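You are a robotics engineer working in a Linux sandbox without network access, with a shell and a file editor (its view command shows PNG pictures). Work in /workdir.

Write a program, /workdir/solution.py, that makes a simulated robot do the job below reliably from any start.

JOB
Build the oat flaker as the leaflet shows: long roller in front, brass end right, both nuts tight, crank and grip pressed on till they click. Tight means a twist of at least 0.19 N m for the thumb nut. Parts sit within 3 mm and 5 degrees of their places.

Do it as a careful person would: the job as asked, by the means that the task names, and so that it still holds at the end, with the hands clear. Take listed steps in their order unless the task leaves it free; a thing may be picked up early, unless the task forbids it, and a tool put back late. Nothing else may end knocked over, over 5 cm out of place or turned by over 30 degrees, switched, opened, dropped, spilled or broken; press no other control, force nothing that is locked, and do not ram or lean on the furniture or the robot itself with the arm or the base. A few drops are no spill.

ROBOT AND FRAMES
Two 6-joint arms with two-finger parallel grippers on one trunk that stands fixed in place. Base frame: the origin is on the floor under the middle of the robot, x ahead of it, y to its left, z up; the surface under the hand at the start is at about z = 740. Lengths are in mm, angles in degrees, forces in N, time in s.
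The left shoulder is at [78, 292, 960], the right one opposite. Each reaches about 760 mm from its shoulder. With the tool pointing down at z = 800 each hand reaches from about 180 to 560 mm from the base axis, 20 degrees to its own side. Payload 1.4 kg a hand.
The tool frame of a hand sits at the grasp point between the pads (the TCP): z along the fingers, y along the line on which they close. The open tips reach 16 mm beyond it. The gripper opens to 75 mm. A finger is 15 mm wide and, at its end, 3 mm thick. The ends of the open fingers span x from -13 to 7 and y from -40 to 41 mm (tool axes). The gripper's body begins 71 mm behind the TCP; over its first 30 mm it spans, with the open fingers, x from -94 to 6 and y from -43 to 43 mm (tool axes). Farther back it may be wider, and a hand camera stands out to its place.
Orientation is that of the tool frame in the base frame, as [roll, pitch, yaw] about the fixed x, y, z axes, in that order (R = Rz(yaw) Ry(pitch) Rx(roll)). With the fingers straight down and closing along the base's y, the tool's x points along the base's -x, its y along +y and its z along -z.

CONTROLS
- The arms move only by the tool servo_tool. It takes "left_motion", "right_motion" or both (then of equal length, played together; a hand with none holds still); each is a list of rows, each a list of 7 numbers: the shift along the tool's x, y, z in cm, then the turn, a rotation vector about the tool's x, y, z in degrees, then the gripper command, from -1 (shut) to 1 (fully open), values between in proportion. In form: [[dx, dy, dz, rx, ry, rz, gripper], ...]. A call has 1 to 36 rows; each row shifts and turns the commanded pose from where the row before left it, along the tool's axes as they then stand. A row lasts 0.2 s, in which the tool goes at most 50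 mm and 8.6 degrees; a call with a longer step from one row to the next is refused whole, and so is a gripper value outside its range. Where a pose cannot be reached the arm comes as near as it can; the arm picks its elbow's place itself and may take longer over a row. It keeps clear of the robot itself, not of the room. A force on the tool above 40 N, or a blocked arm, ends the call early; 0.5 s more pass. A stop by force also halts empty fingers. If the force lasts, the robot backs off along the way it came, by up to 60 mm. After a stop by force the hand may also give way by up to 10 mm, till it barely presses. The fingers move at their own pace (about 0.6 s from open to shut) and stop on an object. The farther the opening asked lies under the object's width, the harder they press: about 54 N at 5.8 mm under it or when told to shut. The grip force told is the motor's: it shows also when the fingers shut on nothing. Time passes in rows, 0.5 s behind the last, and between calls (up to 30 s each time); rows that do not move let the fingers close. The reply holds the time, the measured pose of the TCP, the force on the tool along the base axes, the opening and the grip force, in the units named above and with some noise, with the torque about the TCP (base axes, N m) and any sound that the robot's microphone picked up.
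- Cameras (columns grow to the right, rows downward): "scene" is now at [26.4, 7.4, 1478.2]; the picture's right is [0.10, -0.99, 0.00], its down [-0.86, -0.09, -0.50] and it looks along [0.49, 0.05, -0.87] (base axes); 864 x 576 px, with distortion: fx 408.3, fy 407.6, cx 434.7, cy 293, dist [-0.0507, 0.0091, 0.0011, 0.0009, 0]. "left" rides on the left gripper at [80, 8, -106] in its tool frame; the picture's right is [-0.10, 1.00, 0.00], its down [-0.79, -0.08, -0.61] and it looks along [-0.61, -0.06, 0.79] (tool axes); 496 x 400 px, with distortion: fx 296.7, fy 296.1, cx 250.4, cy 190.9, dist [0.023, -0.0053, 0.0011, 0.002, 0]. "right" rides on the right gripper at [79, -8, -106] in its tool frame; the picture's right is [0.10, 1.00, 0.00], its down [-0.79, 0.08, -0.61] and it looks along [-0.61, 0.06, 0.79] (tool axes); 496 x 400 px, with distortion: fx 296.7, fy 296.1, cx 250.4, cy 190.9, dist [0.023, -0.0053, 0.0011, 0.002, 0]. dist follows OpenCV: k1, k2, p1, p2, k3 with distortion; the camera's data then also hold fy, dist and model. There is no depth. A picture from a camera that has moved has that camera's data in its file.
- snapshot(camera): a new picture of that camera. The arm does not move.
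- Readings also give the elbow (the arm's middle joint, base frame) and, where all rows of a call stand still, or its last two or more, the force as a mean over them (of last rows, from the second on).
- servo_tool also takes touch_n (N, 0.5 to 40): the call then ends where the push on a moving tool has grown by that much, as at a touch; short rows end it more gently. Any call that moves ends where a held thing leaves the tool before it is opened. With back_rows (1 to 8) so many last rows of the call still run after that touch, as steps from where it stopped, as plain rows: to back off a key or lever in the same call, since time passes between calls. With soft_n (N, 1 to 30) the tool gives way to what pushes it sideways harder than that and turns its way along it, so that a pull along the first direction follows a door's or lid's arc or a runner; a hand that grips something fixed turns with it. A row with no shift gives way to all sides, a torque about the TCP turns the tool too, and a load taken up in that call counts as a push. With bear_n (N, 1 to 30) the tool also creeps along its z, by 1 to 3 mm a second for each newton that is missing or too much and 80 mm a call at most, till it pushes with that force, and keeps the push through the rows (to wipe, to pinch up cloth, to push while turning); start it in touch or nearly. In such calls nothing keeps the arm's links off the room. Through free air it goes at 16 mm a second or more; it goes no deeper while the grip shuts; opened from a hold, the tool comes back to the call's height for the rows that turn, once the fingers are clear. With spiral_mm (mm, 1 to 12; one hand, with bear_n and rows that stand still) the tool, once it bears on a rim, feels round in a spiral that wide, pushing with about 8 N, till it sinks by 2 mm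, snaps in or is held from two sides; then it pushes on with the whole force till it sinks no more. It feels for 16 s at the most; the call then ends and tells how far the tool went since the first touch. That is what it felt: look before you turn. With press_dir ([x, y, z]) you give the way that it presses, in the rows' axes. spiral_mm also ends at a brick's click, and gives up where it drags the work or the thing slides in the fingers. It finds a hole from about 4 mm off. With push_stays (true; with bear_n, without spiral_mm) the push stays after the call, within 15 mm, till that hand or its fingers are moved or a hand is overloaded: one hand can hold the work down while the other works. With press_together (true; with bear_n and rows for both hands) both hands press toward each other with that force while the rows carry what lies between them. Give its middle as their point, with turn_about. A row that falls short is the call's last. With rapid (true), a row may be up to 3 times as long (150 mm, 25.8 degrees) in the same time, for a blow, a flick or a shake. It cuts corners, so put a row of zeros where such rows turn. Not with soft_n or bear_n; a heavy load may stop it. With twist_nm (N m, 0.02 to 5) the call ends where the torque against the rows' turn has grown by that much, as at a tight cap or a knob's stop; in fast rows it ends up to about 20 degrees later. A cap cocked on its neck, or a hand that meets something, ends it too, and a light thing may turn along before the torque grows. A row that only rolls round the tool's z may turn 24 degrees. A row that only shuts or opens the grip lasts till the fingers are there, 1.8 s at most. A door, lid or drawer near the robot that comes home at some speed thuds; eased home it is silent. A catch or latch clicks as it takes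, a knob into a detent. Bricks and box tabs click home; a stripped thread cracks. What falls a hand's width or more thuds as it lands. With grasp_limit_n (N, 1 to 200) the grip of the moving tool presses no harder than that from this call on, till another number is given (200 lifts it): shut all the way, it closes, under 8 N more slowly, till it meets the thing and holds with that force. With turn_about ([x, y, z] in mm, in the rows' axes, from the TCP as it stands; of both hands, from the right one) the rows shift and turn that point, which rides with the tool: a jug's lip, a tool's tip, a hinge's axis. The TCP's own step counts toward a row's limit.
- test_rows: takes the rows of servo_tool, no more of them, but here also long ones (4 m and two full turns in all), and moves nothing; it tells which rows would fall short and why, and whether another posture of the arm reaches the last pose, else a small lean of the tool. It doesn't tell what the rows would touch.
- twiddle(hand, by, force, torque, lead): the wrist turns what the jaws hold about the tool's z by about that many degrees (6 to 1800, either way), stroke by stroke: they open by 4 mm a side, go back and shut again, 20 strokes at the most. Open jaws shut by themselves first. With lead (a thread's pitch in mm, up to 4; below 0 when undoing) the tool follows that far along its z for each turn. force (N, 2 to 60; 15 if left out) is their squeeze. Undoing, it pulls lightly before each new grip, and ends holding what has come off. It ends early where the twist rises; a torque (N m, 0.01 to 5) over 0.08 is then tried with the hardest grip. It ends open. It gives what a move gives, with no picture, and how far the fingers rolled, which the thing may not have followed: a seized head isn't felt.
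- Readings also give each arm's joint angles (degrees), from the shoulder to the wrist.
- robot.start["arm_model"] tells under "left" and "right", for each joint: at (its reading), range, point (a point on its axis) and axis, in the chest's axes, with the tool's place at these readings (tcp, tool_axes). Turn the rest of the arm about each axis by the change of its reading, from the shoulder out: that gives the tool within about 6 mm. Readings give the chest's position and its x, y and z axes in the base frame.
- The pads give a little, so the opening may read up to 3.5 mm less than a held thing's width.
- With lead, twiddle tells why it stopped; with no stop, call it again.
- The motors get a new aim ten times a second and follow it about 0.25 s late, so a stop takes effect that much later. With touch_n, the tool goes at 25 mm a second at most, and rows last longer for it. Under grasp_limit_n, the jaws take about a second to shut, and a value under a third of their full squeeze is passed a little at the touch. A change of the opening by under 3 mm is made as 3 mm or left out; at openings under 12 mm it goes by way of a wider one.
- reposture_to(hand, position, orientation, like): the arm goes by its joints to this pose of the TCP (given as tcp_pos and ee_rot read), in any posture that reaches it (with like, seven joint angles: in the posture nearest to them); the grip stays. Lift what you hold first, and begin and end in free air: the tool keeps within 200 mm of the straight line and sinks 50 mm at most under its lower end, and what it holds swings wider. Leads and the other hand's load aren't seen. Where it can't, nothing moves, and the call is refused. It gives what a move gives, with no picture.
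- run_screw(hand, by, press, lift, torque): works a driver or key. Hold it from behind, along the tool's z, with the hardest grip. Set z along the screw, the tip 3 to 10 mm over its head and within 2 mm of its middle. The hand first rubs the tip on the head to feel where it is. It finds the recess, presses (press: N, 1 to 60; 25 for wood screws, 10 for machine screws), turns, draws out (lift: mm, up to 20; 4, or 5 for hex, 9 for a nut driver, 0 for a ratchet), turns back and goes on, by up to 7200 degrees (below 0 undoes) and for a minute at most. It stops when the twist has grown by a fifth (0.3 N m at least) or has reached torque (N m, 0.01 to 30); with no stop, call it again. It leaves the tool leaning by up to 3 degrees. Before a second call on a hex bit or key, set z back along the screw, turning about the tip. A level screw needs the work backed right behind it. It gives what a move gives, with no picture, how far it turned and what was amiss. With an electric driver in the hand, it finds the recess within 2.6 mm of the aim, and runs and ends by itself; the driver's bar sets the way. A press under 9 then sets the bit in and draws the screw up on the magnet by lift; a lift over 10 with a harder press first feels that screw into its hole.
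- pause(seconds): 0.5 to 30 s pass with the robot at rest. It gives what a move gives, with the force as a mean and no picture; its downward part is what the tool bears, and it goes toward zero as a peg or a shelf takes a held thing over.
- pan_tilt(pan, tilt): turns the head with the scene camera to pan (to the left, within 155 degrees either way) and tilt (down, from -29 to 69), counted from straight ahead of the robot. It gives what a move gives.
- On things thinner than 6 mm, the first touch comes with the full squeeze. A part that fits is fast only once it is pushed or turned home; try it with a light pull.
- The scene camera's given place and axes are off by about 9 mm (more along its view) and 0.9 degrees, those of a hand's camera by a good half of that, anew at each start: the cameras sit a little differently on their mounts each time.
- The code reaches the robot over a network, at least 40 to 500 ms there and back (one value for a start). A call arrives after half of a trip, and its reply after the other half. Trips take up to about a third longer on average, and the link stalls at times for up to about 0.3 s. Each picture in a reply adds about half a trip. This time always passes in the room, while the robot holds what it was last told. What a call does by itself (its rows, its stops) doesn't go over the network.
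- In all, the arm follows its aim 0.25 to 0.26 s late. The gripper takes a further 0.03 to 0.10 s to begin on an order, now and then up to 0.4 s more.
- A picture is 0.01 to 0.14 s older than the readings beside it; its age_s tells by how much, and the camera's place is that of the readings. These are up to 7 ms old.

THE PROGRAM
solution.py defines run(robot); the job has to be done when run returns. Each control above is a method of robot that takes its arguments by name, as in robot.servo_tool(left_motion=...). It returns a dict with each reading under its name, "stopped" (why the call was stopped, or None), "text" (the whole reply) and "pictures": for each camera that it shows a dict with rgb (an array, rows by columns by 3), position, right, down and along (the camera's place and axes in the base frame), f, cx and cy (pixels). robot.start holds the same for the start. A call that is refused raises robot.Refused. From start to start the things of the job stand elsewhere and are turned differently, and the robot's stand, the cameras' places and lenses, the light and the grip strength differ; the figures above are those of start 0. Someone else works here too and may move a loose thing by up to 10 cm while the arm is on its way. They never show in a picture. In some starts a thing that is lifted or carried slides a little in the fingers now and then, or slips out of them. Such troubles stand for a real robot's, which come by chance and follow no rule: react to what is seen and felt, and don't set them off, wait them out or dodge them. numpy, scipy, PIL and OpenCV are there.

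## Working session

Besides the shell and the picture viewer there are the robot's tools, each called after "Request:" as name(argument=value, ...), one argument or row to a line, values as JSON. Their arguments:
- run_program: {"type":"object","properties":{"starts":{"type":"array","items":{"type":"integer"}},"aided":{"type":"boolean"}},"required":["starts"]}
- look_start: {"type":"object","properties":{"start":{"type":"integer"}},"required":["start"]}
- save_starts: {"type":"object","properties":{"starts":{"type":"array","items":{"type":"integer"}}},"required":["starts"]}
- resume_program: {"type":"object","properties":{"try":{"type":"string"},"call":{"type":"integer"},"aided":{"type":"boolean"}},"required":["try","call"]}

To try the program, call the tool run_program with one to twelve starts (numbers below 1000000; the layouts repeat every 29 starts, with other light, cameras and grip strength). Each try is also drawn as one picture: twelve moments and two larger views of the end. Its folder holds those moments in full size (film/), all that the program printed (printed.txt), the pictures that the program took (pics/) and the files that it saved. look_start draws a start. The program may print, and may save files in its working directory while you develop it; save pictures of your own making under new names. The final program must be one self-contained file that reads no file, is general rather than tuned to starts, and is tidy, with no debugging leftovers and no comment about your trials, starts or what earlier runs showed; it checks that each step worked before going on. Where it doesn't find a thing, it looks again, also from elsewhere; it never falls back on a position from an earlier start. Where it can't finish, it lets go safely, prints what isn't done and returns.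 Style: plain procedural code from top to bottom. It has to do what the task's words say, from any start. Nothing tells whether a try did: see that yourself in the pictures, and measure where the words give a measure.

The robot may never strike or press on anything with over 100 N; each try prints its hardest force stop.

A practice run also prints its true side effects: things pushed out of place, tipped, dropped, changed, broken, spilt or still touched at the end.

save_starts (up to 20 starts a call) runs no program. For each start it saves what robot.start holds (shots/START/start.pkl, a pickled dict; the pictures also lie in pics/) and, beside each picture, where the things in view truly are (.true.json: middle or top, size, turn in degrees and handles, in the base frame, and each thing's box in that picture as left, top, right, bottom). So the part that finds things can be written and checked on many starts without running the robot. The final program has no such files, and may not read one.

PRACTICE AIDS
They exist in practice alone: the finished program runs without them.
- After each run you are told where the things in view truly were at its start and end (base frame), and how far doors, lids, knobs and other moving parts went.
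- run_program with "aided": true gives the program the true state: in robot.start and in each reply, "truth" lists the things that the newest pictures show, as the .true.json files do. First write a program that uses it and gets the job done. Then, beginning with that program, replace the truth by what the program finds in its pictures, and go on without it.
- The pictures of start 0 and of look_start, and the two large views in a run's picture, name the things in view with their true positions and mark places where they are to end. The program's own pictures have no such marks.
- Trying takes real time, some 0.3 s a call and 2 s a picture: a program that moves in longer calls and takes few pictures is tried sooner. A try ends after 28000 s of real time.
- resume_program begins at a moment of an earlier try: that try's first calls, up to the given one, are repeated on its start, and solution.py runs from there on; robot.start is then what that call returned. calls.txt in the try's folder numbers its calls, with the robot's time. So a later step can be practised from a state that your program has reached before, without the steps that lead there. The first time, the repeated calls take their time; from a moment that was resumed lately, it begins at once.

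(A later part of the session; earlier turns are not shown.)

Request:
run_program(
  starts=[273,268,263,265,267,270,272,274,275,276,277,278],
)

```text
start 273: the program ran to its end; ended at 2263 s after 975 calls; force stops 0; side effects: none; picture: runs/030_start273/film.png
truly, at the start (base frame, mm): flaker base middle [539.0, 134.0, 815.0], turned -85.0 degrees; flaker cheek middle [609.0, 273.0, 792.0], turned -90.0 degrees; bearing keeper middle [568.0, 427.0, 752.0], turned -117.0 degrees; bronze bearing middle [320.0, -109.0, 755.0], turned -108.0 degrees; bronze bearing middle [411.0, 203.0, 755.0], turned -59.0 degrees; flaker cheek middle [607.0, 308.0, 792.0], turned -92.0 degrees; bearing keeper middle [671.0, 491.0, 752.0], turned 16.0 degrees; bronze bearing middle [423.0, 148.0, 755.0], turned -75.0 degrees; bronze bearing middle [410.0, 37.0, 755.0], turned -176.0 degrees; long roller middle [381.0, 357.0, 768.0], turned 180.0 degrees; short roller middle [451.0, 370.0, 768.0], turned 180.0 degrees; flaker deck middle [570.0, -75.0, 744.0], turned -87.0 degrees; flaker hopper middle [784.0, -189.0, 784.0], turned 151.0 degrees; flaker hopper lid middle [507.0, -309.0, 757.0], turned -109.0 degrees; flake box middle [429.0, -124.0, 762.0], turned -86.0 degrees; thumb nut middle [338.0, 97.0, 748.0], turned -179.0 degrees
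truly, at the end (base frame, mm): flaker base middle [405.0, 58.0, 815.0], turned -95.0 degrees; flaker cheek middle [409.0, 103.0, 806.0], turned -95.0 degrees; bearing keeper middle [410.0, 103.0, 858.0], turned -96.0 degrees; flaker cheek middle [401.0, 13.0, 806.0], turned -95.0 degrees; bearing keeper middle [401.0, 13.0, 858.0], turned -95.0 degrees; long roller middle [386.0, 49.0, 841.0], turned 174.0 degrees; short roller middle [423.0, 58.0, 841.0], turned 175.0 degrees; flaker deck middle [405.0, 59.0, 875.0], turned -95.0 degrees; flaker hopper middle [784.0, -189.0, 784.0], turned 151.0 degrees; flaker hopper lid middle [507.0, -309.0, 757.0], turned -109.0 degrees; flake box middle [382.0, -456.0, 762.0], turned -151.0 degrees; thumb nut middle [409.0, 103.0, 887.0], turned 76.0 degrees; thumb nut middle [401.0, 13.0, 887.0], turned 62.0 degrees; crank arm middle [432.0, -35.0, 759.0], turned -62.0 degrees; crank grip middle [497.0, -175.0, 764.0], turned -152.0 degrees; roller rest middle [414.0, 370.0, 755.0], turned -90.0 degrees
nut 1: tight, at a twist of 0.34 N m
nut 2: tight, at a twist of 0.34 N m
crank: the crank is not to be seen on its shaft
crank: the crank was not where it had been seen
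crank: the crank was not where it had been seen
crank: no crank is to be seen
crank: no crank can be held as needed
crank: no crank can be held as needed
crank: no crank can be held as needed
crank: no crank can be held as needed
crank: no crank can be held as needed
crank: no crank can be held as needed
crank: no crank can be held as needed
crank: no crank can be held as needed
crank: no crank can be held as needed
crank: no crank can be held as needed
crank: no crank can be held as needed
crank: no crank can be held as needed
crank: no crank can be held as needed
crank: no crank can be held as needed
crank: no crank can be held as needed
crank: no crank can be held as needed
crank: no crank can be held as needed
crank: no crank can be held as needed
not done: crank, grip, hopper, lid, box

start 268: the program ran to its end; ended at 2664 s after 1030 calls; force stops 0; side effects: none; picture: runs/030_start268/film.png
truly, at the start (base frame, mm): flaker base middle [545.0, 57.0, 815.0], turned 119.0 degrees; flaker cheek middle [587.0, 216.0, 792.0], turned -88.0 degrees; bearing keeper middle [654.0, 329.0, 752.0], turned -178.0 degrees; bronze bearing middle [500.0, 209.0, 755.0], turned -134.0 degrees; bronze bearing middle [396.0, 6.0, 755.0], turned 6.0 degrees; flaker cheek middle [566.0, 299.0, 792.0], turned -68.0 degrees; bearing keeper middle [598.0, 494.0, 752.0], turned 171.0 degrees; bronze bearing middle [354.0, 151.0, 755.0], turned 37.0 degrees; bronze bearing middle [567.0, 394.0, 755.0], turned -72.0 degrees; long roller middle [340.0, 327.0, 768.0], turned -175.0 degrees; short roller middle [409.0, 346.0, 768.0], turned -175.0 degrees; flaker deck middle [597.0, -146.0, 744.0], turned -77.0 degrees; flaker hopper lid middle [497.0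, -341.0, 757.0], turned 4.0 degrees; flake box middle [399.0, -185.0, 762.0], turned -175.0 degrees; thumb nut middle [400.0, 94.0, 748.0], turned 72.0 degrees; thumb nut middle [476.0, -149.0, 748.0], turned -74.0 degrees
truly, at the end (base frame, mm): flaker base middle [385.0, 45.0, 815.0], turned -95.0 degrees; flaker cheek middle [389.0, 90.0, 806.0], turned -95.0 degrees; bearing keeper middle [380.0, 0.0, 858.0], turned -95.0 degrees; bronze bearing middle [362.0, 1.0, 844.0], turned -95.0 degrees; flaker cheek middle [380.0, 0.0, 806.0], turned -95.0 degrees; bearing keeper middle [389.0, 89.0, 858.0], turned 85.0 degrees; long roller middle [365.0, 36.0, 841.0], turned 175.0 degrees; short roller middle [403.0, 45.0, 841.0], turned -5.0 degrees; flaker deck middle [385.0, 45.0, 875.0], turned -95.0 degrees; flaker hopper middle [386.0, 45.0, 915.0], turned -95.0 degrees; flaker hopper lid middle [379.0, 40.0, 976.0], turned 85.0 degrees; flake box middle [376.0, 45.0, 782.0], turned -95.0 degrees; thumb nut middle [381.0, 0.0, 887.0], turned 56.0 degrees; crank arm middle [357.0, -51.0, 811.0], turned 174.0 degrees; crank grip middle [355.0, -71.0, 779.0], turned -5.0 degrees; roller rest middle [371.0, 343.0, 755.0], turned -85.0 degrees
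base: a pose was out of reach
nut 2: tight, at a twist of 0.33 N m
nut 1: tight, at a twist of 0.35 N m
crank: the box was not where it had been seen
crank: clicked home
grip: clicked home
done

start 263: the program ran to its end; ended at 2364 s after 963 calls; force stops 0; side effects: none; picture: runs/030_start263/film.png
truly, at the start (base frame, mm): flaker base middle [560.0, 26.0, 815.0], turned -101.0 degrees; flaker cheek middle [533.0, 169.0, 792.0], turned -89.0 degrees; bearing keeper middle [617.0, 292.0, 752.0], turned 92.0 degrees; bronze bearing middle [350.0, 118.0, 755.0], turned -26.0 degrees; bronze bearing middle [558.0, 337.0, 755.0], turned 126.0 degrees; flaker cheek middle [594.0, 208.0, 792.0], turned -89.0 degrees; bearing keeper middle [525.0, 414.0, 752.0], turned 55.0 degrees; bronze bearing middle [423.0, 131.0, 755.0], turned 121.0 degrees; bronze bearing middle [307.0, 269.0, 755.0], turned 12.0 degrees; long roller middle [379.0, 269.0, 768.0], turned 175.0 degrees; short roller middle [450.0, 275.0, 768.0], turned 175.0 degrees; flaker deck middle [583.0, -180.0, 744.0], turned -82.0 degrees; flaker hopper middle [744.0, -357.0, 784.0], turned -85.0 degrees; flaker hopper lid middle [461.0, -474.0, 757.0], turned 98.0 degrees; flake box middle [439.0, -191.0, 762.0], turned 85.0 degrees; thumb nut middle [350.0, 36.0, 748.0], turned 61.0 degrees
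truly, at the end (base frame, mm): flaker base middle [405.0, -18.0, 815.0], turned -94.0 degrees; flaker cheek middle [409.0, 27.0, 806.0], turned -95.0 degrees; bearing keeper middle [409.0, 27.0, 858.0], turned 85.0 degrees; bronze bearing middle [427.0, 26.0, 844.0], turned -95.0 degrees; bronze bearing middle [391.0, 29.0, 844.0], turned 85.0 degrees; flaker cheek middle [402.0, -62.0, 806.0], turned -94.0 degrees; bearing keeper middle [402.0, -62.0, 858.0], turned 86.0 degrees; bronze bearing middle [420.0, -64.0, 844.0], turned 85.0 degrees; long roller middle [386.0, -28.0, 841.0], turned 176.0 degrees; short roller middle [424.0, -19.0, 841.0], turned 175.0 degrees; flaker deck middle [406.0, -17.0, 875.0], turned -94.0 degrees; flaker hopper middle [406.0, -18.0, 915.0], turned -94.0 degrees; flaker hopper lid middle [406.0, -18.0, 969.0], turned 86.0 degrees; flake box middle [397.0, -17.0, 782.0], turned -94.0 degrees; thumb nut middle [409.0, 27.0, 887.0], turned -60.0 degrees; thumb nut middle [402.0, -63.0, 887.0], turned 70.0 degrees
nut: stopped in row 20 (left hand): the held thing left the tool; the commanded pose is now the measured one
nut 1: tight, at a twist of 0.38 N m
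nut 2: tight, at a twist of 0.35 N m
crank: clicked home
grip: clicked home
done

start 265: the program ran to its end; ended at 2380 s after 1024 calls; force stops 0; side effects: none; picture: runs/030_start265/film.png
truly, at the start (base frame, mm): flaker base middle [525.0, 0.0, 815.0], turned -90.0 degrees; flaker cheek middle [576.0, 165.0, 792.0], turned -99.0 degrees; bearing keeper middle [678.0, 357.0, 752.0], turned -137.0 degrees; bronze bearing middle [648.0, -84.0, 755.0], turned 21.0 degrees; bronze bearing middle [562.0, 327.0, 755.0], turned -63.0 degrees; flaker cheek middle [563.0, 254.0, 792.0], turned -67.0 degrees; bearing keeper middle [641.0, 54.0, 752.0], turned 14.0 degrees; bronze bearing middle [400.0, 160.0, 755.0], turned 36.0 degrees; bronze bearing middle [461.0, 139.0, 755.0], turned -144.0 degrees; long roller middle [394.0, 291.0, 768.0], turned -179.0 degrees; short roller middle [463.0, 305.0, 768.0], turned -179.0 degrees; flaker deck middle [601.0, -223.0, 744.0], turned -97.0 degrees; flaker hopper middle [639.0, -417.0, 784.0], turned 76.0 degrees; flaker hopper lid middle [449.0, -379.0, 757.0], turned -77.0 degrees; flake box middle [432.0, -173.0, 762.0], turned 83.0 degrees; thumb nut middle [402.0, 98.0, 748.0], turned 166.0 degrees
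truly, at the end (base frame, mm): flaker base middle [407.0, 8.0, 815.0], turned -94.0 degrees; flaker cheek middle [410.0, 53.0, 806.0], turned -94.0 degrees; bearing keeper middle [403.0, -36.0, 858.0], turned -94.0 degrees; bronze bearing middle [384.0, -35.0, 844.0], turned 86.0 degrees; bronze bearing middle [391.0, 55.0, 844.0], turned -94.0 degrees; flaker cheek middle [403.0, -36.0, 806.0], turned -95.0 degrees; bearing keeper middle [409.0, 53.0, 858.0], turned 86.0 degrees; long roller middle [387.0, -1.0, 841.0], turned 176.0 degrees; short roller middle [425.0, 7.0, 841.0], turned 176.0 degrees; flaker deck middle [407.0, 9.0, 875.0], turned -94.0 degrees; flaker hopper middle [407.0, 8.0, 915.0], turned 85.0 degrees; flaker hopper lid middle [406.0, 8.0, 969.0], turned -95.0 degrees; flake box middle [398.0, 9.0, 782.0], turned -94.0 degrees; thumb nut middle [410.0, 53.0, 887.0], turned 52.0 degrees; thumb nut middle [403.0, -36.0, 887.0], turned -33.0 degrees; crank arm middle [383.0, -88.0, 811.0], turned -4.0 degrees
cheek: stopped in row 5 (left hand): the held thing left the tool; the commanded pose is now the measured one
cheek: the cheek 2 does not sit in its place
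nut 1: tight, at a twist of 0.33 N m
nut 2: tight, at a twist of 0.36 N m
crank: clicked home
grip: clicked home
box: stopped in row 5 (right hand): the held thing left the tool; the commanded pose is now the measured one
done

start 267: the program ran to its end; ended at 2204 s after 953 calls; force stops 0; side effects: none; picture: runs/030_start267/film.png
truly, at the start (base frame, mm): flaker base middle [527.0, 138.0, 815.0], turned -89.0 degrees; flaker cheek middle [618.0, 265.0, 792.0], turned -96.0 degrees; bearing keeper middle [565.0, 326.0, 752.0], turned 76.0 degrees; bronze bearing middle [412.0, 165.0, 755.0], turned 130.0 degrees; bronze bearing middle [642.0, 73.0, 755.0], turned -120.0 degrees; flaker cheek middle [591.0, 410.0, 792.0], turned -74.0 degrees; bearing keeper middle [387.0, 497.0, 752.0], turned 48.0 degrees; bronze bearing middle [351.0, -5.0, 755.0], turned -178.0 degrees; bronze bearing middle [323.0, 242.0, 755.0], turned 49.0 degrees; long roller middle [401.0, 329.0, 768.0], turned -180.0 degrees; short roller middle [471.0, 343.0, 768.0], turned -180.0 degrees; flaker deck middle [631.0, -43.0, 744.0], turned -93.0 degrees; flaker hopper middle [701.0, -201.0, 784.0], turned -49.0 degrees; flaker hopper lid middle [501.0, -246.0, 757.0], turned -79.0 degrees; flake box middle [456.0, -127.0, 762.0], turned -95.0 degrees; thumb nut middle [378.0, 107.0, 748.0], turned 39.0 degrees
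truly, at the end (base frame, mm): flaker base middle [407.0, 78.0, 815.0], turned -93.0 degrees; flaker cheek middle [409.0, 123.0, 806.0], turned -93.0 degrees; bearing keeper middle [409.0, 123.0, 858.0], turned 87.0 degrees; bronze bearing middle [387.0, 34.0, 844.0], turned 87.0 degrees; bronze bearing middle [390.0, 124.0, 844.0], turned -93.0 degrees; flaker cheek middle [405.0, 33.0, 806.0], turned -93.0 degrees; bearing keeper middle [405.0, 33.0, 858.0], turned 88.0 degrees; long roller middle [388.0, 68.0, 841.0], turned 177.0 degrees; short roller middle [425.0, 78.0, 841.0], turned 178.0 degrees; flaker deck middle [407.0, 78.0, 875.0], turned -92.0 degrees; flaker hopper middle [407.0, 79.0, 915.0], turned -93.0 degrees; flaker hopper lid middle [408.0, 79.0, 969.0], turned -93.0 degrees; flake box middle [398.0, 78.0, 782.0], turned -93.0 degrees; thumb nut middle [405.0, 33.0, 887.0], turned -157.0 degrees; crank arm middle [384.0, -19.0, 811.0], turned 1.0 degrees; crank grip middle [383.0, -40.0, 779.0], turned -3.0 degrees
nut 1: tight, at a twist of 0.34 N m
nut 2: tight, at a twist of 0.33 N m
crank: clicked home
grip: clicked home
done

start 270: the program ran to its end; ended at 2886 s after 1088 calls; force stops 0; side effects: none; picture: runs/030_start270/film.png
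truly, at the start (base frame, mm): flaker base middle [525.0, 50.0, 815.0], turned -90.0 degrees; flaker cheek middle [536.0, 194.0, 792.0], turned -78.0 degrees; bearing keeper middle [731.0, 307.0, 752.0], turned 60.0 degrees; bronze bearing middle [473.0, -80.0, 755.0], turned -154.0 degrees; bronze bearing middle [390.0, 159.0, 755.0], turned -37.0 degrees; flaker cheek middle [564.0, 266.0, 792.0], turned -88.0 degrees; bearing keeper middle [622.0, 450.0, 752.0], turned 3.0 degrees; bronze bearing middle [338.0, 173.0, 755.0], turned -46.0 degrees; bronze bearing middle [630.0, 100.0, 755.0], turned -120.0 degrees; long roller middle [381.0, 307.0, 768.0], turned 180.0 degrees; short roller middle [451.0, 320.0, 768.0], turned 180.0 degrees; flaker deck middle [594.0, -121.0, 744.0], turned -95.0 degrees; flaker hopper middle [681.0, -314.0, 784.0], turned -21.0 degrees; flaker hopper lid middle [512.0, -339.0, 757.0], turned -78.0 degrees; flake box middle [437.0, -191.0, 762.0], turned 105.0 degrees; thumb nut middle [374.0, 71.0, 748.0], turned -117.0 degrees
truly, at the end (base frame, mm): flaker base middle [418.0, 7.0, 815.0], turned -93.0 degrees; flaker cheek middle [421.0, 52.0, 806.0], turned -93.0 degrees; bearing keeper middle [420.0, 51.0, 858.0], turned 87.0 degrees; bronze bearing middle [396.0, -38.0, 844.0], turned -93.0 degrees; flaker cheek middle [415.0, -38.0, 806.0], turned -93.0 degrees; bearing keeper middle [415.0, -38.0, 858.0], turned -93.0 degrees; long roller middle [398.0, -3.0, 841.0], turned 177.0 degrees; short roller middle [436.0, 7.0, 841.0], turned 176.0 degrees; flaker deck middle [418.0, 6.0, 875.0], turned -94.0 degrees; flaker hopper middle [418.0, 7.0, 915.0], turned 86.0 degrees; flaker hopper lid middle [418.0, 7.0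, 969.0], turned -94.0 degrees; flake box middle [409.0, 7.0, 782.0], turned -93.0 degrees; thumb nut middle [415.0, -38.0, 887.0], turned -114.0 degrees; thumb nut middle [421.0, 52.0, 887.0], turned -164.0 degrees; crank arm middle [395.0, -90.0, 811.0], turned -3.0 degrees; crank grip middle [396.0, -110.0, 779.0], turned -4.0 degrees
nut 2: tight, at a twist of 0.37 N m
nut 1: tight, at a twist of 0.34 N m
crank: clicked home
grip: clicked home
done

start 272: the program ran to its end; ended at 2307 s after 983 calls; force stops 0; side effects: none; picture: runs/030_start272/film.png
truly, at the start (base frame, mm): flaker base middle [465.0, 74.0, 815.0], turned -101.0 degrees; flaker cheek middle [520.0, 224.0, 792.0], turned -91.0 degrees; bearing keeper middle [597.0, 442.0, 752.0], turned 157.0 degrees; bronze bearing middle [270.0, -63.0, 755.0], turned 176.0 degrees; bronze bearing middle [444.0, 371.0, 755.0], turned 103.0 degrees; flaker cheek middle [590.0, 269.0, 792.0], turned -86.0 degrees; bearing keeper middle [290.0, 154.0, 752.0], turned 21.0 degrees; bronze bearing middle [581.0, 156.0, 755.0], turned 105.0 degrees; bronze bearing middle [431.0, 239.0, 755.0], turned -75.0 degrees; long roller middle [301.0, 318.0, 768.0], turned -172.0 degrees; short roller middle [369.0, 341.0, 768.0], turned -172.0 degrees; flaker deck middle [509.0, -122.0, 744.0], turned -64.0 degrees; flaker hopper middle [617.0, -276.0, 784.0], turned -89.0 degrees; flaker hopper lid middle [385.0, -352.0, 757.0], turned 90.0 degrees; flake box middle [329.0, -213.0, 762.0], turned 95.0 degrees; thumb nut middle [306.0, 55.0, 748.0], turned 28.0 degrees
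truly, at the end (base frame, mm): flaker base middle [404.0, 51.0, 815.0], turned -93.0 degrees; flaker cheek middle [406.0, 96.0, 806.0], turned -93.0 degrees; bearing keeper middle [406.0, 96.0, 858.0], turned 86.0 degrees; bronze bearing middle [383.0, 7.0, 844.0], turned 87.0 degrees; flaker cheek middle [401.0, 6.0, 806.0], turned -93.0 degrees; bearing keeper middle [401.0, 6.0, 858.0], turned 87.0 degrees; bronze bearing middle [388.0, 98.0, 844.0], turned 87.0 degrees; long roller middle [384.0, 41.0, 841.0], turned -3.0 degrees; short roller middle [422.0, 51.0, 841.0], turned 177.0 degrees; flaker deck middle [404.0, 52.0, 875.0], turned -93.0 degrees; flaker hopper middle [404.0, 51.0, 915.0], turned -93.0 degrees; flaker hopper lid middle [404.0, 51.0, 969.0], turned 87.0 degrees; flake box middle [395.0, 51.0, 782.0], turned -93.0 degrees; thumb nut middle [401.0, 6.0, 887.0], turned -146.0 degrees; crank arm middle [381.0, -46.0, 811.0], turned -3.0 degrees; crank grip middle [381.0, -66.0, 779.0], turned 177.0 degrees
base: the nut 2 was not where it had been seen
nut 2: tight, at a twist of 0.36 N m
nut 1: tight, at a twist of 0.34 N m
crank: clicked home
grip: clicked home
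done

start 274: the program ran to its end; ended at 2248 s after 973 calls; force stops 0; side effects: none; picture: runs/030_start274/film.png
truly, at the start (base frame, mm): flaker base middle [563.0, -9.0, 815.0], turned -80.0 degrees; flaker cheek middle [611.0, 167.0, 792.0], turned -102.0 degrees; bearing keeper middle [581.0, 295.0, 752.0], turned -78.0 degrees; bronze bearing middle [373.0, -102.0, 755.0], turned -73.0 degrees; bronze bearing middle [431.0, 9.0, 755.0], turned -107.0 degrees; flaker cheek middle [663.0, 224.0, 792.0], turned -77.0 degrees; bearing keeper middle [766.0, 393.0, 752.0], turned -74.0 degrees; bronze bearing middle [477.0, 143.0, 755.0], turned 94.0 degrees; bronze bearing middle [512.0, 391.0, 755.0], turned 12.0 degrees; long roller middle [412.0, 269.0, 768.0], turned 175.0 degrees; short roller middle [483.0, 276.0, 768.0], turned 175.0 degrees; flaker deck middle [638.0, -215.0, 744.0], turned 12.0 degrees; flaker hopper middle [687.0, -418.0, 784.0], turned 26.0 degrees; flaker hopper lid middle [513.0, -364.0, 757.0], turned 138.0 degrees; flake box middle [480.0, -239.0, 762.0], turned -93.0 degrees; thumb nut middle [386.0, -2.0, 748.0], turned -83.0 degrees
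truly, at the end (base frame, mm): flaker base middle [411.0, 40.0, 815.0], turned -94.0 degrees; flaker cheek middle [414.0, 85.0, 806.0], turned -94.0 degrees; bearing keeper middle [414.0, 84.0, 858.0], turned -94.0 degrees; bronze bearing middle [395.0, 87.0, 844.0], turned -94.0 degrees; flaker cheek middle [407.0, -5.0, 806.0], turned -94.0 degrees; bearing keeper middle [407.0, -5.0, 858.0], turned -93.0 degrees; bronze bearing middle [389.0, -4.0, 844.0], turned 86.0 degrees; long roller middle [392.0, 30.0, 841.0], turned 176.0 degrees; short roller middle [429.0, 39.0, 841.0], turned 176.0 degrees; flaker deck middle [411.0, 40.0, 875.0], turned 86.0 degrees; flaker hopper middle [412.0, 39.0, 915.0], turned 86.0 degrees; flaker hopper lid middle [412.0, 39.0, 969.0], turned -94.0 degrees; flake box middle [402.0, 40.0, 782.0], turned -94.0 degrees; thumb nut middle [408.0, -5.0, 887.0], turned -96.0 degrees; thumb nut middle [414.0, 85.0, 887.0], turned -17.0 degrees; crank arm middle [385.0, -57.0, 811.0], turned 175.0 degrees
nut 1: tight, at a twist of 0.35 N m
nut 2: tight, at a twist of 0.38 N m
crank: clicked home
grip: clicked home
done

start 275: the program ran to its end; ended at 2669 s after 992 calls; force stops 0; side effects: none; picture: runs/030_start275/film.png
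truly, at the start (base frame, mm): flaker base middle [522.0, 93.0, 815.0], turned -77.0 degrees; flaker cheek middle [519.0, 265.0, 792.0], turned -83.0 degrees; bearing keeper middle [516.0, 553.0, 752.0], turned -134.0 degrees; bronze bearing middle [371.0, 185.0, 755.0], turned 78.0 degrees; bronze bearing middle [401.0, 123.0, 755.0], turned 140.0 degrees; flaker cheek middle [524.0, 316.0, 792.0], turned -80.0 degrees; bearing keeper middle [515.0, 385.0, 752.0], turned -61.0 degrees; bronze bearing middle [391.0, -79.0, 755.0], turned 117.0 degrees; bronze bearing middle [287.0, 215.0, 755.0], turned 71.0 degrees; long roller middle [343.0, 358.0, 768.0], turned -176.0 degrees; short roller middle [412.0, 375.0, 768.0], turned -176.0 degrees; flaker deck middle [557.0, -112.0, 744.0], turned -95.0 degrees; flaker hopper middle [696.0, -220.0, 784.0], turned 3.0 degrees; flaker hopper lid middle [456.0, -363.0, 757.0], turned 0.0 degrees; flake box middle [400.0, -258.0, 762.0], turned -90.0 degrees; thumb nut middle [287.0, 70.0, 748.0], turned -90.0 degrees
truly, at the end (base frame, mm): flaker base middle [420.0, 89.0, 815.0], turned -91.0 degrees; flaker cheek middle [420.0, 134.0, 806.0], turned -91.0 degrees; bearing keeper middle [419.0, 44.0, 858.0], turned -91.0 degrees; bronze bearing middle [401.0, 44.0, 844.0], turned 89.0 degrees; flaker cheek middle [419.0, 44.0, 806.0], turned -91.0 degrees; bearing keeper middle [421.0, 134.0, 858.0], turned -91.0 degrees; long roller middle [402.0, 78.0, 841.0], turned 179.0 degrees; short roller middle [438.0, 90.0, 841.0], turned -1.0 degrees; flaker deck middle [420.0, 89.0, 875.0], turned -91.0 degrees; flaker hopper middle [420.0, 89.0, 915.0], turned 89.0 degrees; flaker hopper lid middle [419.0, 90.0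, 969.0], turned 90.0 degrees; flake box middle [412.0, 89.0, 782.0], turned -91.0 degrees; thumb nut middle [420.0, 44.0, 887.0], turned 20.0 degrees; crank arm middle [400.0, -9.0, 811.0], turned 176.0 degrees; crank grip middle [400.0, -30.0, 779.0], turned 179.0 degrees; roller rest middle [372.0, 373.0, 755.0], turned -86.0 degrees
nut 1: tight, at a twist of 0.34 N m
nut: the nut 2 was not where it had been seen
nut 2: tight, at a twist of 0.33 N m
crank: clicked home
grip: clicked home
done

start 276: the program ran to its end; ended at 2800 s after 1191 calls; force stops 0; side effects: none; picture: runs/030_start276/film.png
truly, at the start (base frame, mm): flaker base middle [559.0, 139.0, 815.0], turned -87.0 degrees; flaker cheek middle [528.0, 290.0, 792.0], turned -58.0 degrees; bearing keeper middle [624.0, 428.0, 752.0], turned -79.0 degrees; bronze bearing middle [686.0, 276.0, 755.0], turned -94.0 degrees; bronze bearing middle [370.0, 255.0, 755.0], turned -26.0 degrees; flaker cheek middle [665.0, 372.0, 792.0], turned -91.0 degrees; bearing keeper middle [672.0, 507.0, 752.0], turned 90.0 degrees; bronze bearing middle [396.0, -36.0, 755.0], turned 140.0 degrees; bronze bearing middle [441.0, 193.0, 755.0], turned 47.0 degrees; long roller middle [420.0, 443.0, 768.0], turned -174.0 degrees; short roller middle [489.0, 463.0, 768.0], turned -174.0 degrees; flaker deck middle [646.0, -34.0, 744.0], turned -92.0 degrees; flaker hopper middle [626.0, -193.0, 784.0], turned 4.0 degrees; flaker hopper lid middle [503.0, -319.0, 757.0], turned -146.0 degrees; flake box middle [496.0, -66.0, 762.0], turned -93.0 degrees; thumb nut middle [385.0, 101.0, 748.0], turned -96.0 degrees
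truly, at the end (base frame, mm): flaker base middle [382.0, 93.0, 814.0], turned -90.0 degrees; flaker cheek middle [381.0, 138.0, 805.0], turned -89.0 degrees; bearing keeper middle [381.0, 137.0, 857.0], turned -90.0 degrees; bronze bearing middle [363.0, 47.0, 842.0], turned -89.0 degrees; flaker cheek middle [382.0, 48.0, 805.0], turned -90.0 degrees; bearing keeper middle [381.0, 48.0, 857.0], turned 91.0 degrees; bronze bearing middle [362.0, 138.0, 842.0], turned 91.0 degrees; long roller middle [362.0, 81.0, 839.0], turned -179.0 degrees; short roller middle [399.0, 93.0, 840.0], turned 0.0 degrees; flaker deck middle [381.0, 93.0, 874.0], turned -90.0 degrees; flaker hopper middle [380.0, 93.0, 914.0], turned 91.0 degrees; flaker hopper lid middle [379.0, 93.0, 968.0], turned -89.0 degrees; flake box middle [374.0, 92.0, 781.0], turned -90.0 degrees; thumb nut middle [380.0, 48.0, 886.0], turned 21.0 degrees; crank arm middle [365.0, -6.0, 809.0], turned 1.0 degrees; crank grip middle [367.0, -26.0, 778.0], turned -179.0 degrees
cheek: stopped in row 5 (left hand): the held thing left the tool; the commanded pose is now the measured one
bearing: the bearing 4 would not go in
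nut 1: tight, at a twist of 0.35 N m
nut 2: tight, at a twist of 0.33 N m
crank: clicked home
grip: clicked home
done

start 277: the program ran to its end; ended at 3596 s after 1382 calls; force stops 0; side effects: flk hopper on the floor; picture: runs/030_start277/film.png
truly, at the start (base frame, mm): flaker base middle [564.0, 19.0, 815.0], turned -94.0 degrees; flaker cheek middle [550.0, 184.0, 792.0], turned -87.0 degrees; bearing keeper middle [655.0, 420.0, 752.0], turned 27.0 degrees; bronze bearing middle [395.0, 75.0, 755.0], turned 87.0 degrees; bronze bearing middle [391.0, 11.0, 755.0], turned -87.0 degrees; flaker cheek middle [580.0, 220.0, 792.0], turned -90.0 degrees; bearing keeper middle [572.0, 329.0, 752.0], turned 5.0 degrees; bronze bearing middle [439.0, 122.0, 755.0], turned 40.0 degrees; bronze bearing middle [362.0, 184.0, 755.0], turned 102.0 degrees; long roller middle [386.0, 302.0, 768.0], turned -178.0 degrees; short roller middle [456.0, 318.0, 768.0], turned -178.0 degrees; flaker deck middle [596.0, -169.0, 744.0], turned 6.0 degrees; flaker hopper middle [709.0, -393.0, 784.0], turned 95.0 degrees; flaker hopper lid middle [453.0, -340.0, 757.0], turned 115.0 degrees; flake box middle [385.0, -214.0, 762.0], turned -79.0 degrees; thumb nut middle [499.0, -154.0, 748.0], turned -74.0 degrees
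truly, at the end (base frame, mm): flaker base middle [402.0, 48.0, 815.0], turned -96.0 degrees; flaker cheek middle [406.0, 93.0, 806.0], turned -96.0 degrees; bearing keeper middle [397.0, 4.0, 858.0], turned 85.0 degrees; flaker cheek middle [397.0, 3.0, 806.0], turned -96.0 degrees; bearing keeper middle [406.0, 92.0, 858.0], turned 85.0 degrees; long roller middle [382.0, 39.0, 841.0], turned 175.0 degrees; short roller middle [420.0, 48.0, 841.0], turned 175.0 degrees; flaker deck middle [402.0, 48.0, 875.0], turned 85.0 degrees; flaker hopper middle [421.0, -594.0, 37.0], turned 104.0 degrees; flaker hopper lid middle [453.0, -340.0, 757.0], turned 115.0 degrees; flake box middle [540.0, -188.0, 762.0], turned -60.0 degrees; thumb nut middle [398.0, 3.0, 887.0], turned -60.0 degrees; thumb nut middle [406.0, 93.0, 887.0], turned -51.0 degrees; crank arm middle [376.0, -48.0, 811.0], turned -5.0 degrees; crank grip middle [376.0, -69.0, 779.0], turned -5.0 degrees; roller rest middle [416.0, 317.0, 755.0], turned -87.0 degrees
bearing: the bearing 3 does not sit in its place
nut 2: tight, at a twist of 0.34 N m
nut 1: tight, at a twist of 0.36 N m
crank: clicked home
grip: clicked home
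hopper: the hopper does not sit in its place
hopper: no hopper is to be seen
hopper: the hopper was not where it had been seen
hopper: the hopper was not where it had been seen
hopper: the fingers missed the hopper
hopper: the hopper was not where it had been seen
hopper: the hopper was not where it had been seen
hopper: the hopper was not where it had been seen
hopper: the hopper was not where it had been seen
hopper: the hopper was not where it had been seen
hopper: the hopper was not where it had been seen
hopper: the hopper was not where it had been seen
hopper: the hopper was not where it had been seen
hopper: the hopper was not where it had been seen
hopper: the hopper was not where it had been seen
hopper: the hopper was not where it had been seen
hopper: the hopper was not where it had been seen
hopper: no hopper is to be seen
hopper: the hopper was not where it had been seen
hopper: the hopper was not where it had been seen
hopper: the hopper was not where it had been seen
hopper: the hopper was not where it had been seen
not done: hopper, lid, box

start 278: the program ran to its end; ended at 2758 s after 1066 calls; force stops 0; side effects: none; picture: runs/030_start278/film.png
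truly, at the start (base frame, mm): flaker base middle [613.0, 113.0, 815.0], turned 12.0 degrees; flaker cheek middle [692.0, 258.0, 792.0], turned -86.0 degrees; bearing keeper middle [757.0, 366.0, 752.0], turned 94.0 degrees; bronze bearing middle [437.0, 52.0, 755.0], turned -58.0 degrees; bronze bearing middle [373.0, 219.0, 755.0], turned 160.0 degrees; flaker cheek middle [559.0, 250.0, 792.0], turned -104.0 degrees; bearing keeper middle [742.0, 493.0, 752.0], turned -25.0 degrees; bronze bearing middle [385.0, -96.0, 755.0], turned 79.0 degrees; bronze bearing middle [475.0, 188.0, 755.0], turned -87.0 degrees; long roller middle [420.0, 390.0, 768.0], turned 176.0 degrees; short roller middle [491.0, 398.0, 768.0], turned 176.0 degrees; flaker deck middle [631.0, -125.0, 744.0], turned -93.0 degrees; flaker hopper middle [764.0, -306.0, 784.0], turned 145.0 degrees; flaker hopper lid middle [543.0, -382.0, 757.0], turned -43.0 degrees; flake box middle [495.0, -162.0, 762.0], turned -96.0 degrees; thumb nut middle [446.0, 118.0, 748.0], turned 172.0 degrees
truly, at the end (base frame, mm): flaker base middle [407.0, 33.0, 815.0], turned -85.0 degrees; flaker cheek middle [411.0, -12.0, 806.0], turned -85.0 degrees; bearing keeper middle [403.0, 77.0, 858.0], turned 95.0 degrees; bronze bearing middle [392.0, -14.0, 844.0], turned -85.0 degrees; bronze bearing middle [384.0, 77.0, 844.0], turned 95.0 degrees; flaker cheek middle [403.0, 78.0, 806.0], turned -85.0 degrees; bearing keeper middle [411.0, -12.0, 858.0], turned -85.0 degrees; long roller middle [389.0, 20.0, 841.0], turned 5.0 degrees; short roller middle [425.0, 34.0, 841.0], turned -175.0 degrees; flaker deck middle [407.0, 33.0, 875.0], turned -85.0 degrees; flaker hopper middle [407.0, 33.0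, 915.0], turned -85.0 degrees; flaker hopper lid middle [407.0, 32.0, 969.0], turned 95.0 degrees; flake box middle [398.0, 32.0, 782.0], turned -85.0 degrees; thumb nut middle [403.0, 78.0, 887.0], turned 151.0 degrees; thumb nut middle [411.0, -12.0, 887.0], turned 55.0 degrees; crank arm middle [399.0, -66.0, 811.0], turned 5.0 degrees
nut 1: tight, at a twist of 0.35 N m
nut 2: tight, at a twist of 0.34 N m
crank: the grip was not where it had been seen
crank: clicked home
grip: clicked home
done
```

```bash
cd /workdir; export OMP_NUM_THREADS=1; cat /tmp/cams.py; ls runs/030_start268/pics | wc -l; python3 /tmp/cams.py 030_start268 0 3000 | tail -50; tail -62 runs/030_start268/calls.txt | cut -c1-160
```

```text
import sys,glob,json,numpy as np
ns={}; exec(open('/workdir/solution.py').read(),ns); globals().update(ns)
R=sys.argv[1]; a,b=int(sys.argv[2]),int(sys.argv[3])
np.set_printoptions(precision=0,suppress=True,linewidth=200)
for f in sorted(glob.glob('/workdir/runs/%s/pics/*.json'%R),key=lambda f:int(f.split('/')[-1].split('_')[0])):
    n,c=f.split('/')[-1][:-5].split('_'); n=int(n)
    if not a<=n<=b or c=='scene': continue
    d=json.load(open(f)); C=np.eye(4); C[:3,:3]=np.array([d['right'],d['down'],d['along']]).T; C[:3,3]=d['position']
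    T=C@inv(MOUNT[c]); print(n,c,T[:3,3],'z',T[:3,2]*100,'q',joints_for(c,T))
530
917 right [ 419. -469.  794.] z [ 39.  55. -74.] q [-46.  52.  79.  60. -42.  64.]
918 right [ 419. -469.  794.] z [ 39.  55. -74.] q [-46.  52.  79.  60. -42.  64.]
920 right [ 350. -115.  778.] z [ -7.  74. -67.] q [ 17.  29. 112.  27. -46. -63.]
923 right [349. -90. 777.] z [ -9.  76. -65.] q [ 20.  31. 111.  24. -48. -59.]
925 right [350. -91. 775.] z [ -9.  76. -64.] q [ 20.  31. 111.  23. -48. -60.]
927 right [351. -91. 776.] z [ -9.  76. -65.] q [ 20.  31. 111.  23. -48. -60.]
929 right [353. -92. 776.] z [ -9.  76. -64.] q [ 19.  31. 111.  23. -48. -61.]
933 right [353. -68. 779.] z [ -9.  76. -64.] q [ 23.  32. 109.  20. -47. -55.]
939 right [ 355. -110.  901.] z [   7.    6. -100.] q [ 37.  21.  83.  70.  -0. -39.]
942 left [353.  86. 928.] z [ 12. -46. -88.] q [-28.  12.  91.  57.  21.  11.]
945 left [352.  80. 907.] z [ 11. -46. -88.] q [-29.  14.  94.  53.  20.  10.]
950 right [ 344. -140.  788.] z [ 30.  88. -37.] q [  0.  40. 131. -32. -61.  34.]
954 right [ 343. -121.  783.] z [ 28.  89. -35.] q [  4.  44. 131. -39. -61.  41.]
968 right [ 342. -138.  781.] z [ 28.  88. -37.] q [  1.  42. 130. -30. -62.  34.]
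971 right [ 356. -110.  906.] z [  8.   7. -99.] q [ 37.  21.  83.  70.  -0. -39.]
972 right [ 356. -110.  906.] z [  9.   7. -99.] q [ 37.  21.  83.  70.  -0. -39.]
977 right [ 692. -326.  878.] z [ 73.  65. -21.] q [-13.  56.  64. -10. -53. -25.]
980 right [ 752. -259.  857.] z [ 73.  66. -19.] q [ -6.  71.  40.  -5. -47. -21.]
986 right [ 775. -245.  873.] z [ 73.  65. -21.] q [ -4.  78.  23.   6. -44. -20.]
988 right [ 445. -533.  813.] z [ 11. -15. -98.] q [-34.  43.  69.  57.   4.  51.]
993 right [ 431. -523.  868.] z [  6. -14. -99.] q [-34.  38.  65.  70.   5.  51.]
995 right [ 352. -565.  857.] z [  6.  34. -94.] q [-52.  54.  47.  93. -15.  30.]
997 right [ 349. -545.  815.] z [  2.  35. -94.] q [-50.  54.  56.  85. -14.  32.]
1002 right [ 347. -534.  814.] z [  2.  35. -94.] q [-49.  52.  61.  82. -14.  33.]
1004 right [ 420.   38. 1021.] z [ 15.  84. -52.] q [ 34.  16.  78.  37. -38. -38.]
1006 left [ 280.  131. 1002.] z [ 24. -20. -95.] q [-37.  -6.  91.  77.   1.  -1.]
1010 right [426.  49. 986.] z [ 11.  75. -65.] q [ 36.  24.  70.  46. -33. -42.]
1014 right [426.  52. 977.] z [ 11.  75. -65.] q [ 37.  25.  71.  45. -32. -42.]
1017 right [ 423.    4. 1022.] z [ 12.  75. -66.] q [ 32.  18.  69.  56. -35. -47.]
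1021 right [ 479. -325.  822.] z [ 45. -34. -83.] q [  1.  26. 100.  26.  20.  35.]
1024 right [ 486. -329.  803.] z [ 46. -34. -82.] q [  1.  29. 100.  22.  20.  34.]
1029 right [ 495. -340.  809.] z [ 45. -34. -82.] q [-1. 30. 97. 24. 20. 33.]
1031 right [ 376.   54. 1034.] z [ 45.  37. -81.] q [50. 23. 55. 66.  6.  5.]
1034 right [ 378.   60. 1014.] z [ 43.  39. -82.] q [50. 25. 57. 63.  4.  5.]
1036 right [ 379.   59. 1013.] z [ 43.  38. -82.] q [50. 25. 57. 64.  5.  5.]
1038 right [ 375.   58. 1024.] z [ 44.  38. -81.] q [50. 23. 57. 64.  5.  5.]
1042 right [ 374.   56. 1011.] z [ 44.  38. -82.] q [50. 23. 61. 62.  5.  5.]
1045 right [ 358.   41. 1049.] z [ 44.  39. -81.] q [50. 18. 58. 68.  5.  6.]
1049 right [ 469. -136.  850.] z [ 37.   6. -93.] q [22. 32. 80. 47.  5. 13.]
1051 right [ 467. -131.  822.] z [ 35.   5. -94.] q [23. 35. 81. 44.  5. 13.]
1056 right [ 475. -131.  828.] z [ 35.   5. -93.] q [23. 36. 78. 45.  5. 13.]
1058 right [203.  83. 827.] z [  7.  35. -93.] q [ 70.  28.  92.  39.  -3. -18.]
1059 right [203.  83. 827.] z [  7.  35. -93.] q [ 70.  28.  92.  39.  -3. -18.]
1061 right [203.  89. 830.] z [  6.  36. -93.] q [ 70.  28.  91.  40.  -4. -18.]
1064 right [221.  86. 829.] z [  6.  35. -93.] q [ 68.  30.  89.  41.  -5. -21.]
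1066 right [220.  85. 830.] z [  6.  36. -93.] q [ 68.  29.  89.  41.  -5. -21.]
1072 right [274.  80. 827.] z [  6.  34. -94.] q [ 61.  34.  83.  44.  -7. -28.]
1076 right [272.  50. 931.] z [  7.  35. -94.] q [ 59.  21.  77.  62.  -7. -29.]
1080 left [238.  55. 808.] z [   6.   -2. -100.] q [-60.  24. 104.  50.  -2.  34.]
1086 left [242.  56. 849.] z [ 11.  -2. -99.] q [-61.  18. 101.  57.  -5.  34.]
969 2514.5 s servo_tool
970 2515.8 s servo_tool
971 2516.1 s snapshot
972 2523.2 s servo_tool
973 2523.5 s snapshot
974 2527.6 s servo_tool
975 2530.6 s servo_tool
976 2530.8 s snapshot
977 2534.7 s servo_tool
978 2534.9 s snapshot
979 2539.1 s servo_tool
980 2539.4 s snapshot
981 2543.1 s servo_tool
982 2545.5 s servo_tool
983 2546.9 s servo_tool
984 2547.2 s snapshot
985 2549.6 s servo_tool
986 2551.5 s servo_tool
987 2551.9 s snapshot
988 2557.7 s servo_tool
989 2558.0 s snapshot
990 2562.6 s servo_tool
991 2562.9 s snapshot
992 2566.9 s servo_tool
993 2567.2 s snapshot
994 2571.2 s servo_tool
995 2572.8 s servo_tool
996 2574.7 s servo_tool
997 2575.9 s servo_tool
998 2576.2 s snapshot
999 2584.4 s servo_tool
1000 2584.8 s snapshot
1001 2586.1 s snapshot
1002 2588.1 s servo_tool
1003 2588.4 s snapshot
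1004 2592.4 s servo_tool
1005 2595.4 s servo_tool
1006 2595.7 s snapshot
1007 2599.5 s servo_tool
1008 2599.7 s snapshot
1009 2603.4 s servo_tool
1010 2606.6 s servo_tool
1011 2609.6 s servo_tool
1012 2611.8 s servo_tool
1013 2613.2 s servo_tool
1014 2613.5 s snapshot
1015 2616.3 s servo_tool
1016 2617.9 s servo_tool
1017 2621.8 s servo_tool
1018 2622.0 s snapshot
1019 2628.3 s servo_tool
1020 2630.1 s servo_tool
1021 2636.5 s servo_tool
1022 2636.8 s snapshot
1023 2640.5 s servo_tool
1024 2643.7 s servo_tool
1025 2650.1 s servo_tool
1026 2651.9 s servo_tool
1027 2654.3 s servo_tool
1028 2654.6 s snapshot
1029 2656.8 s servo_tool
1030 2663.5 s servo_tool
```

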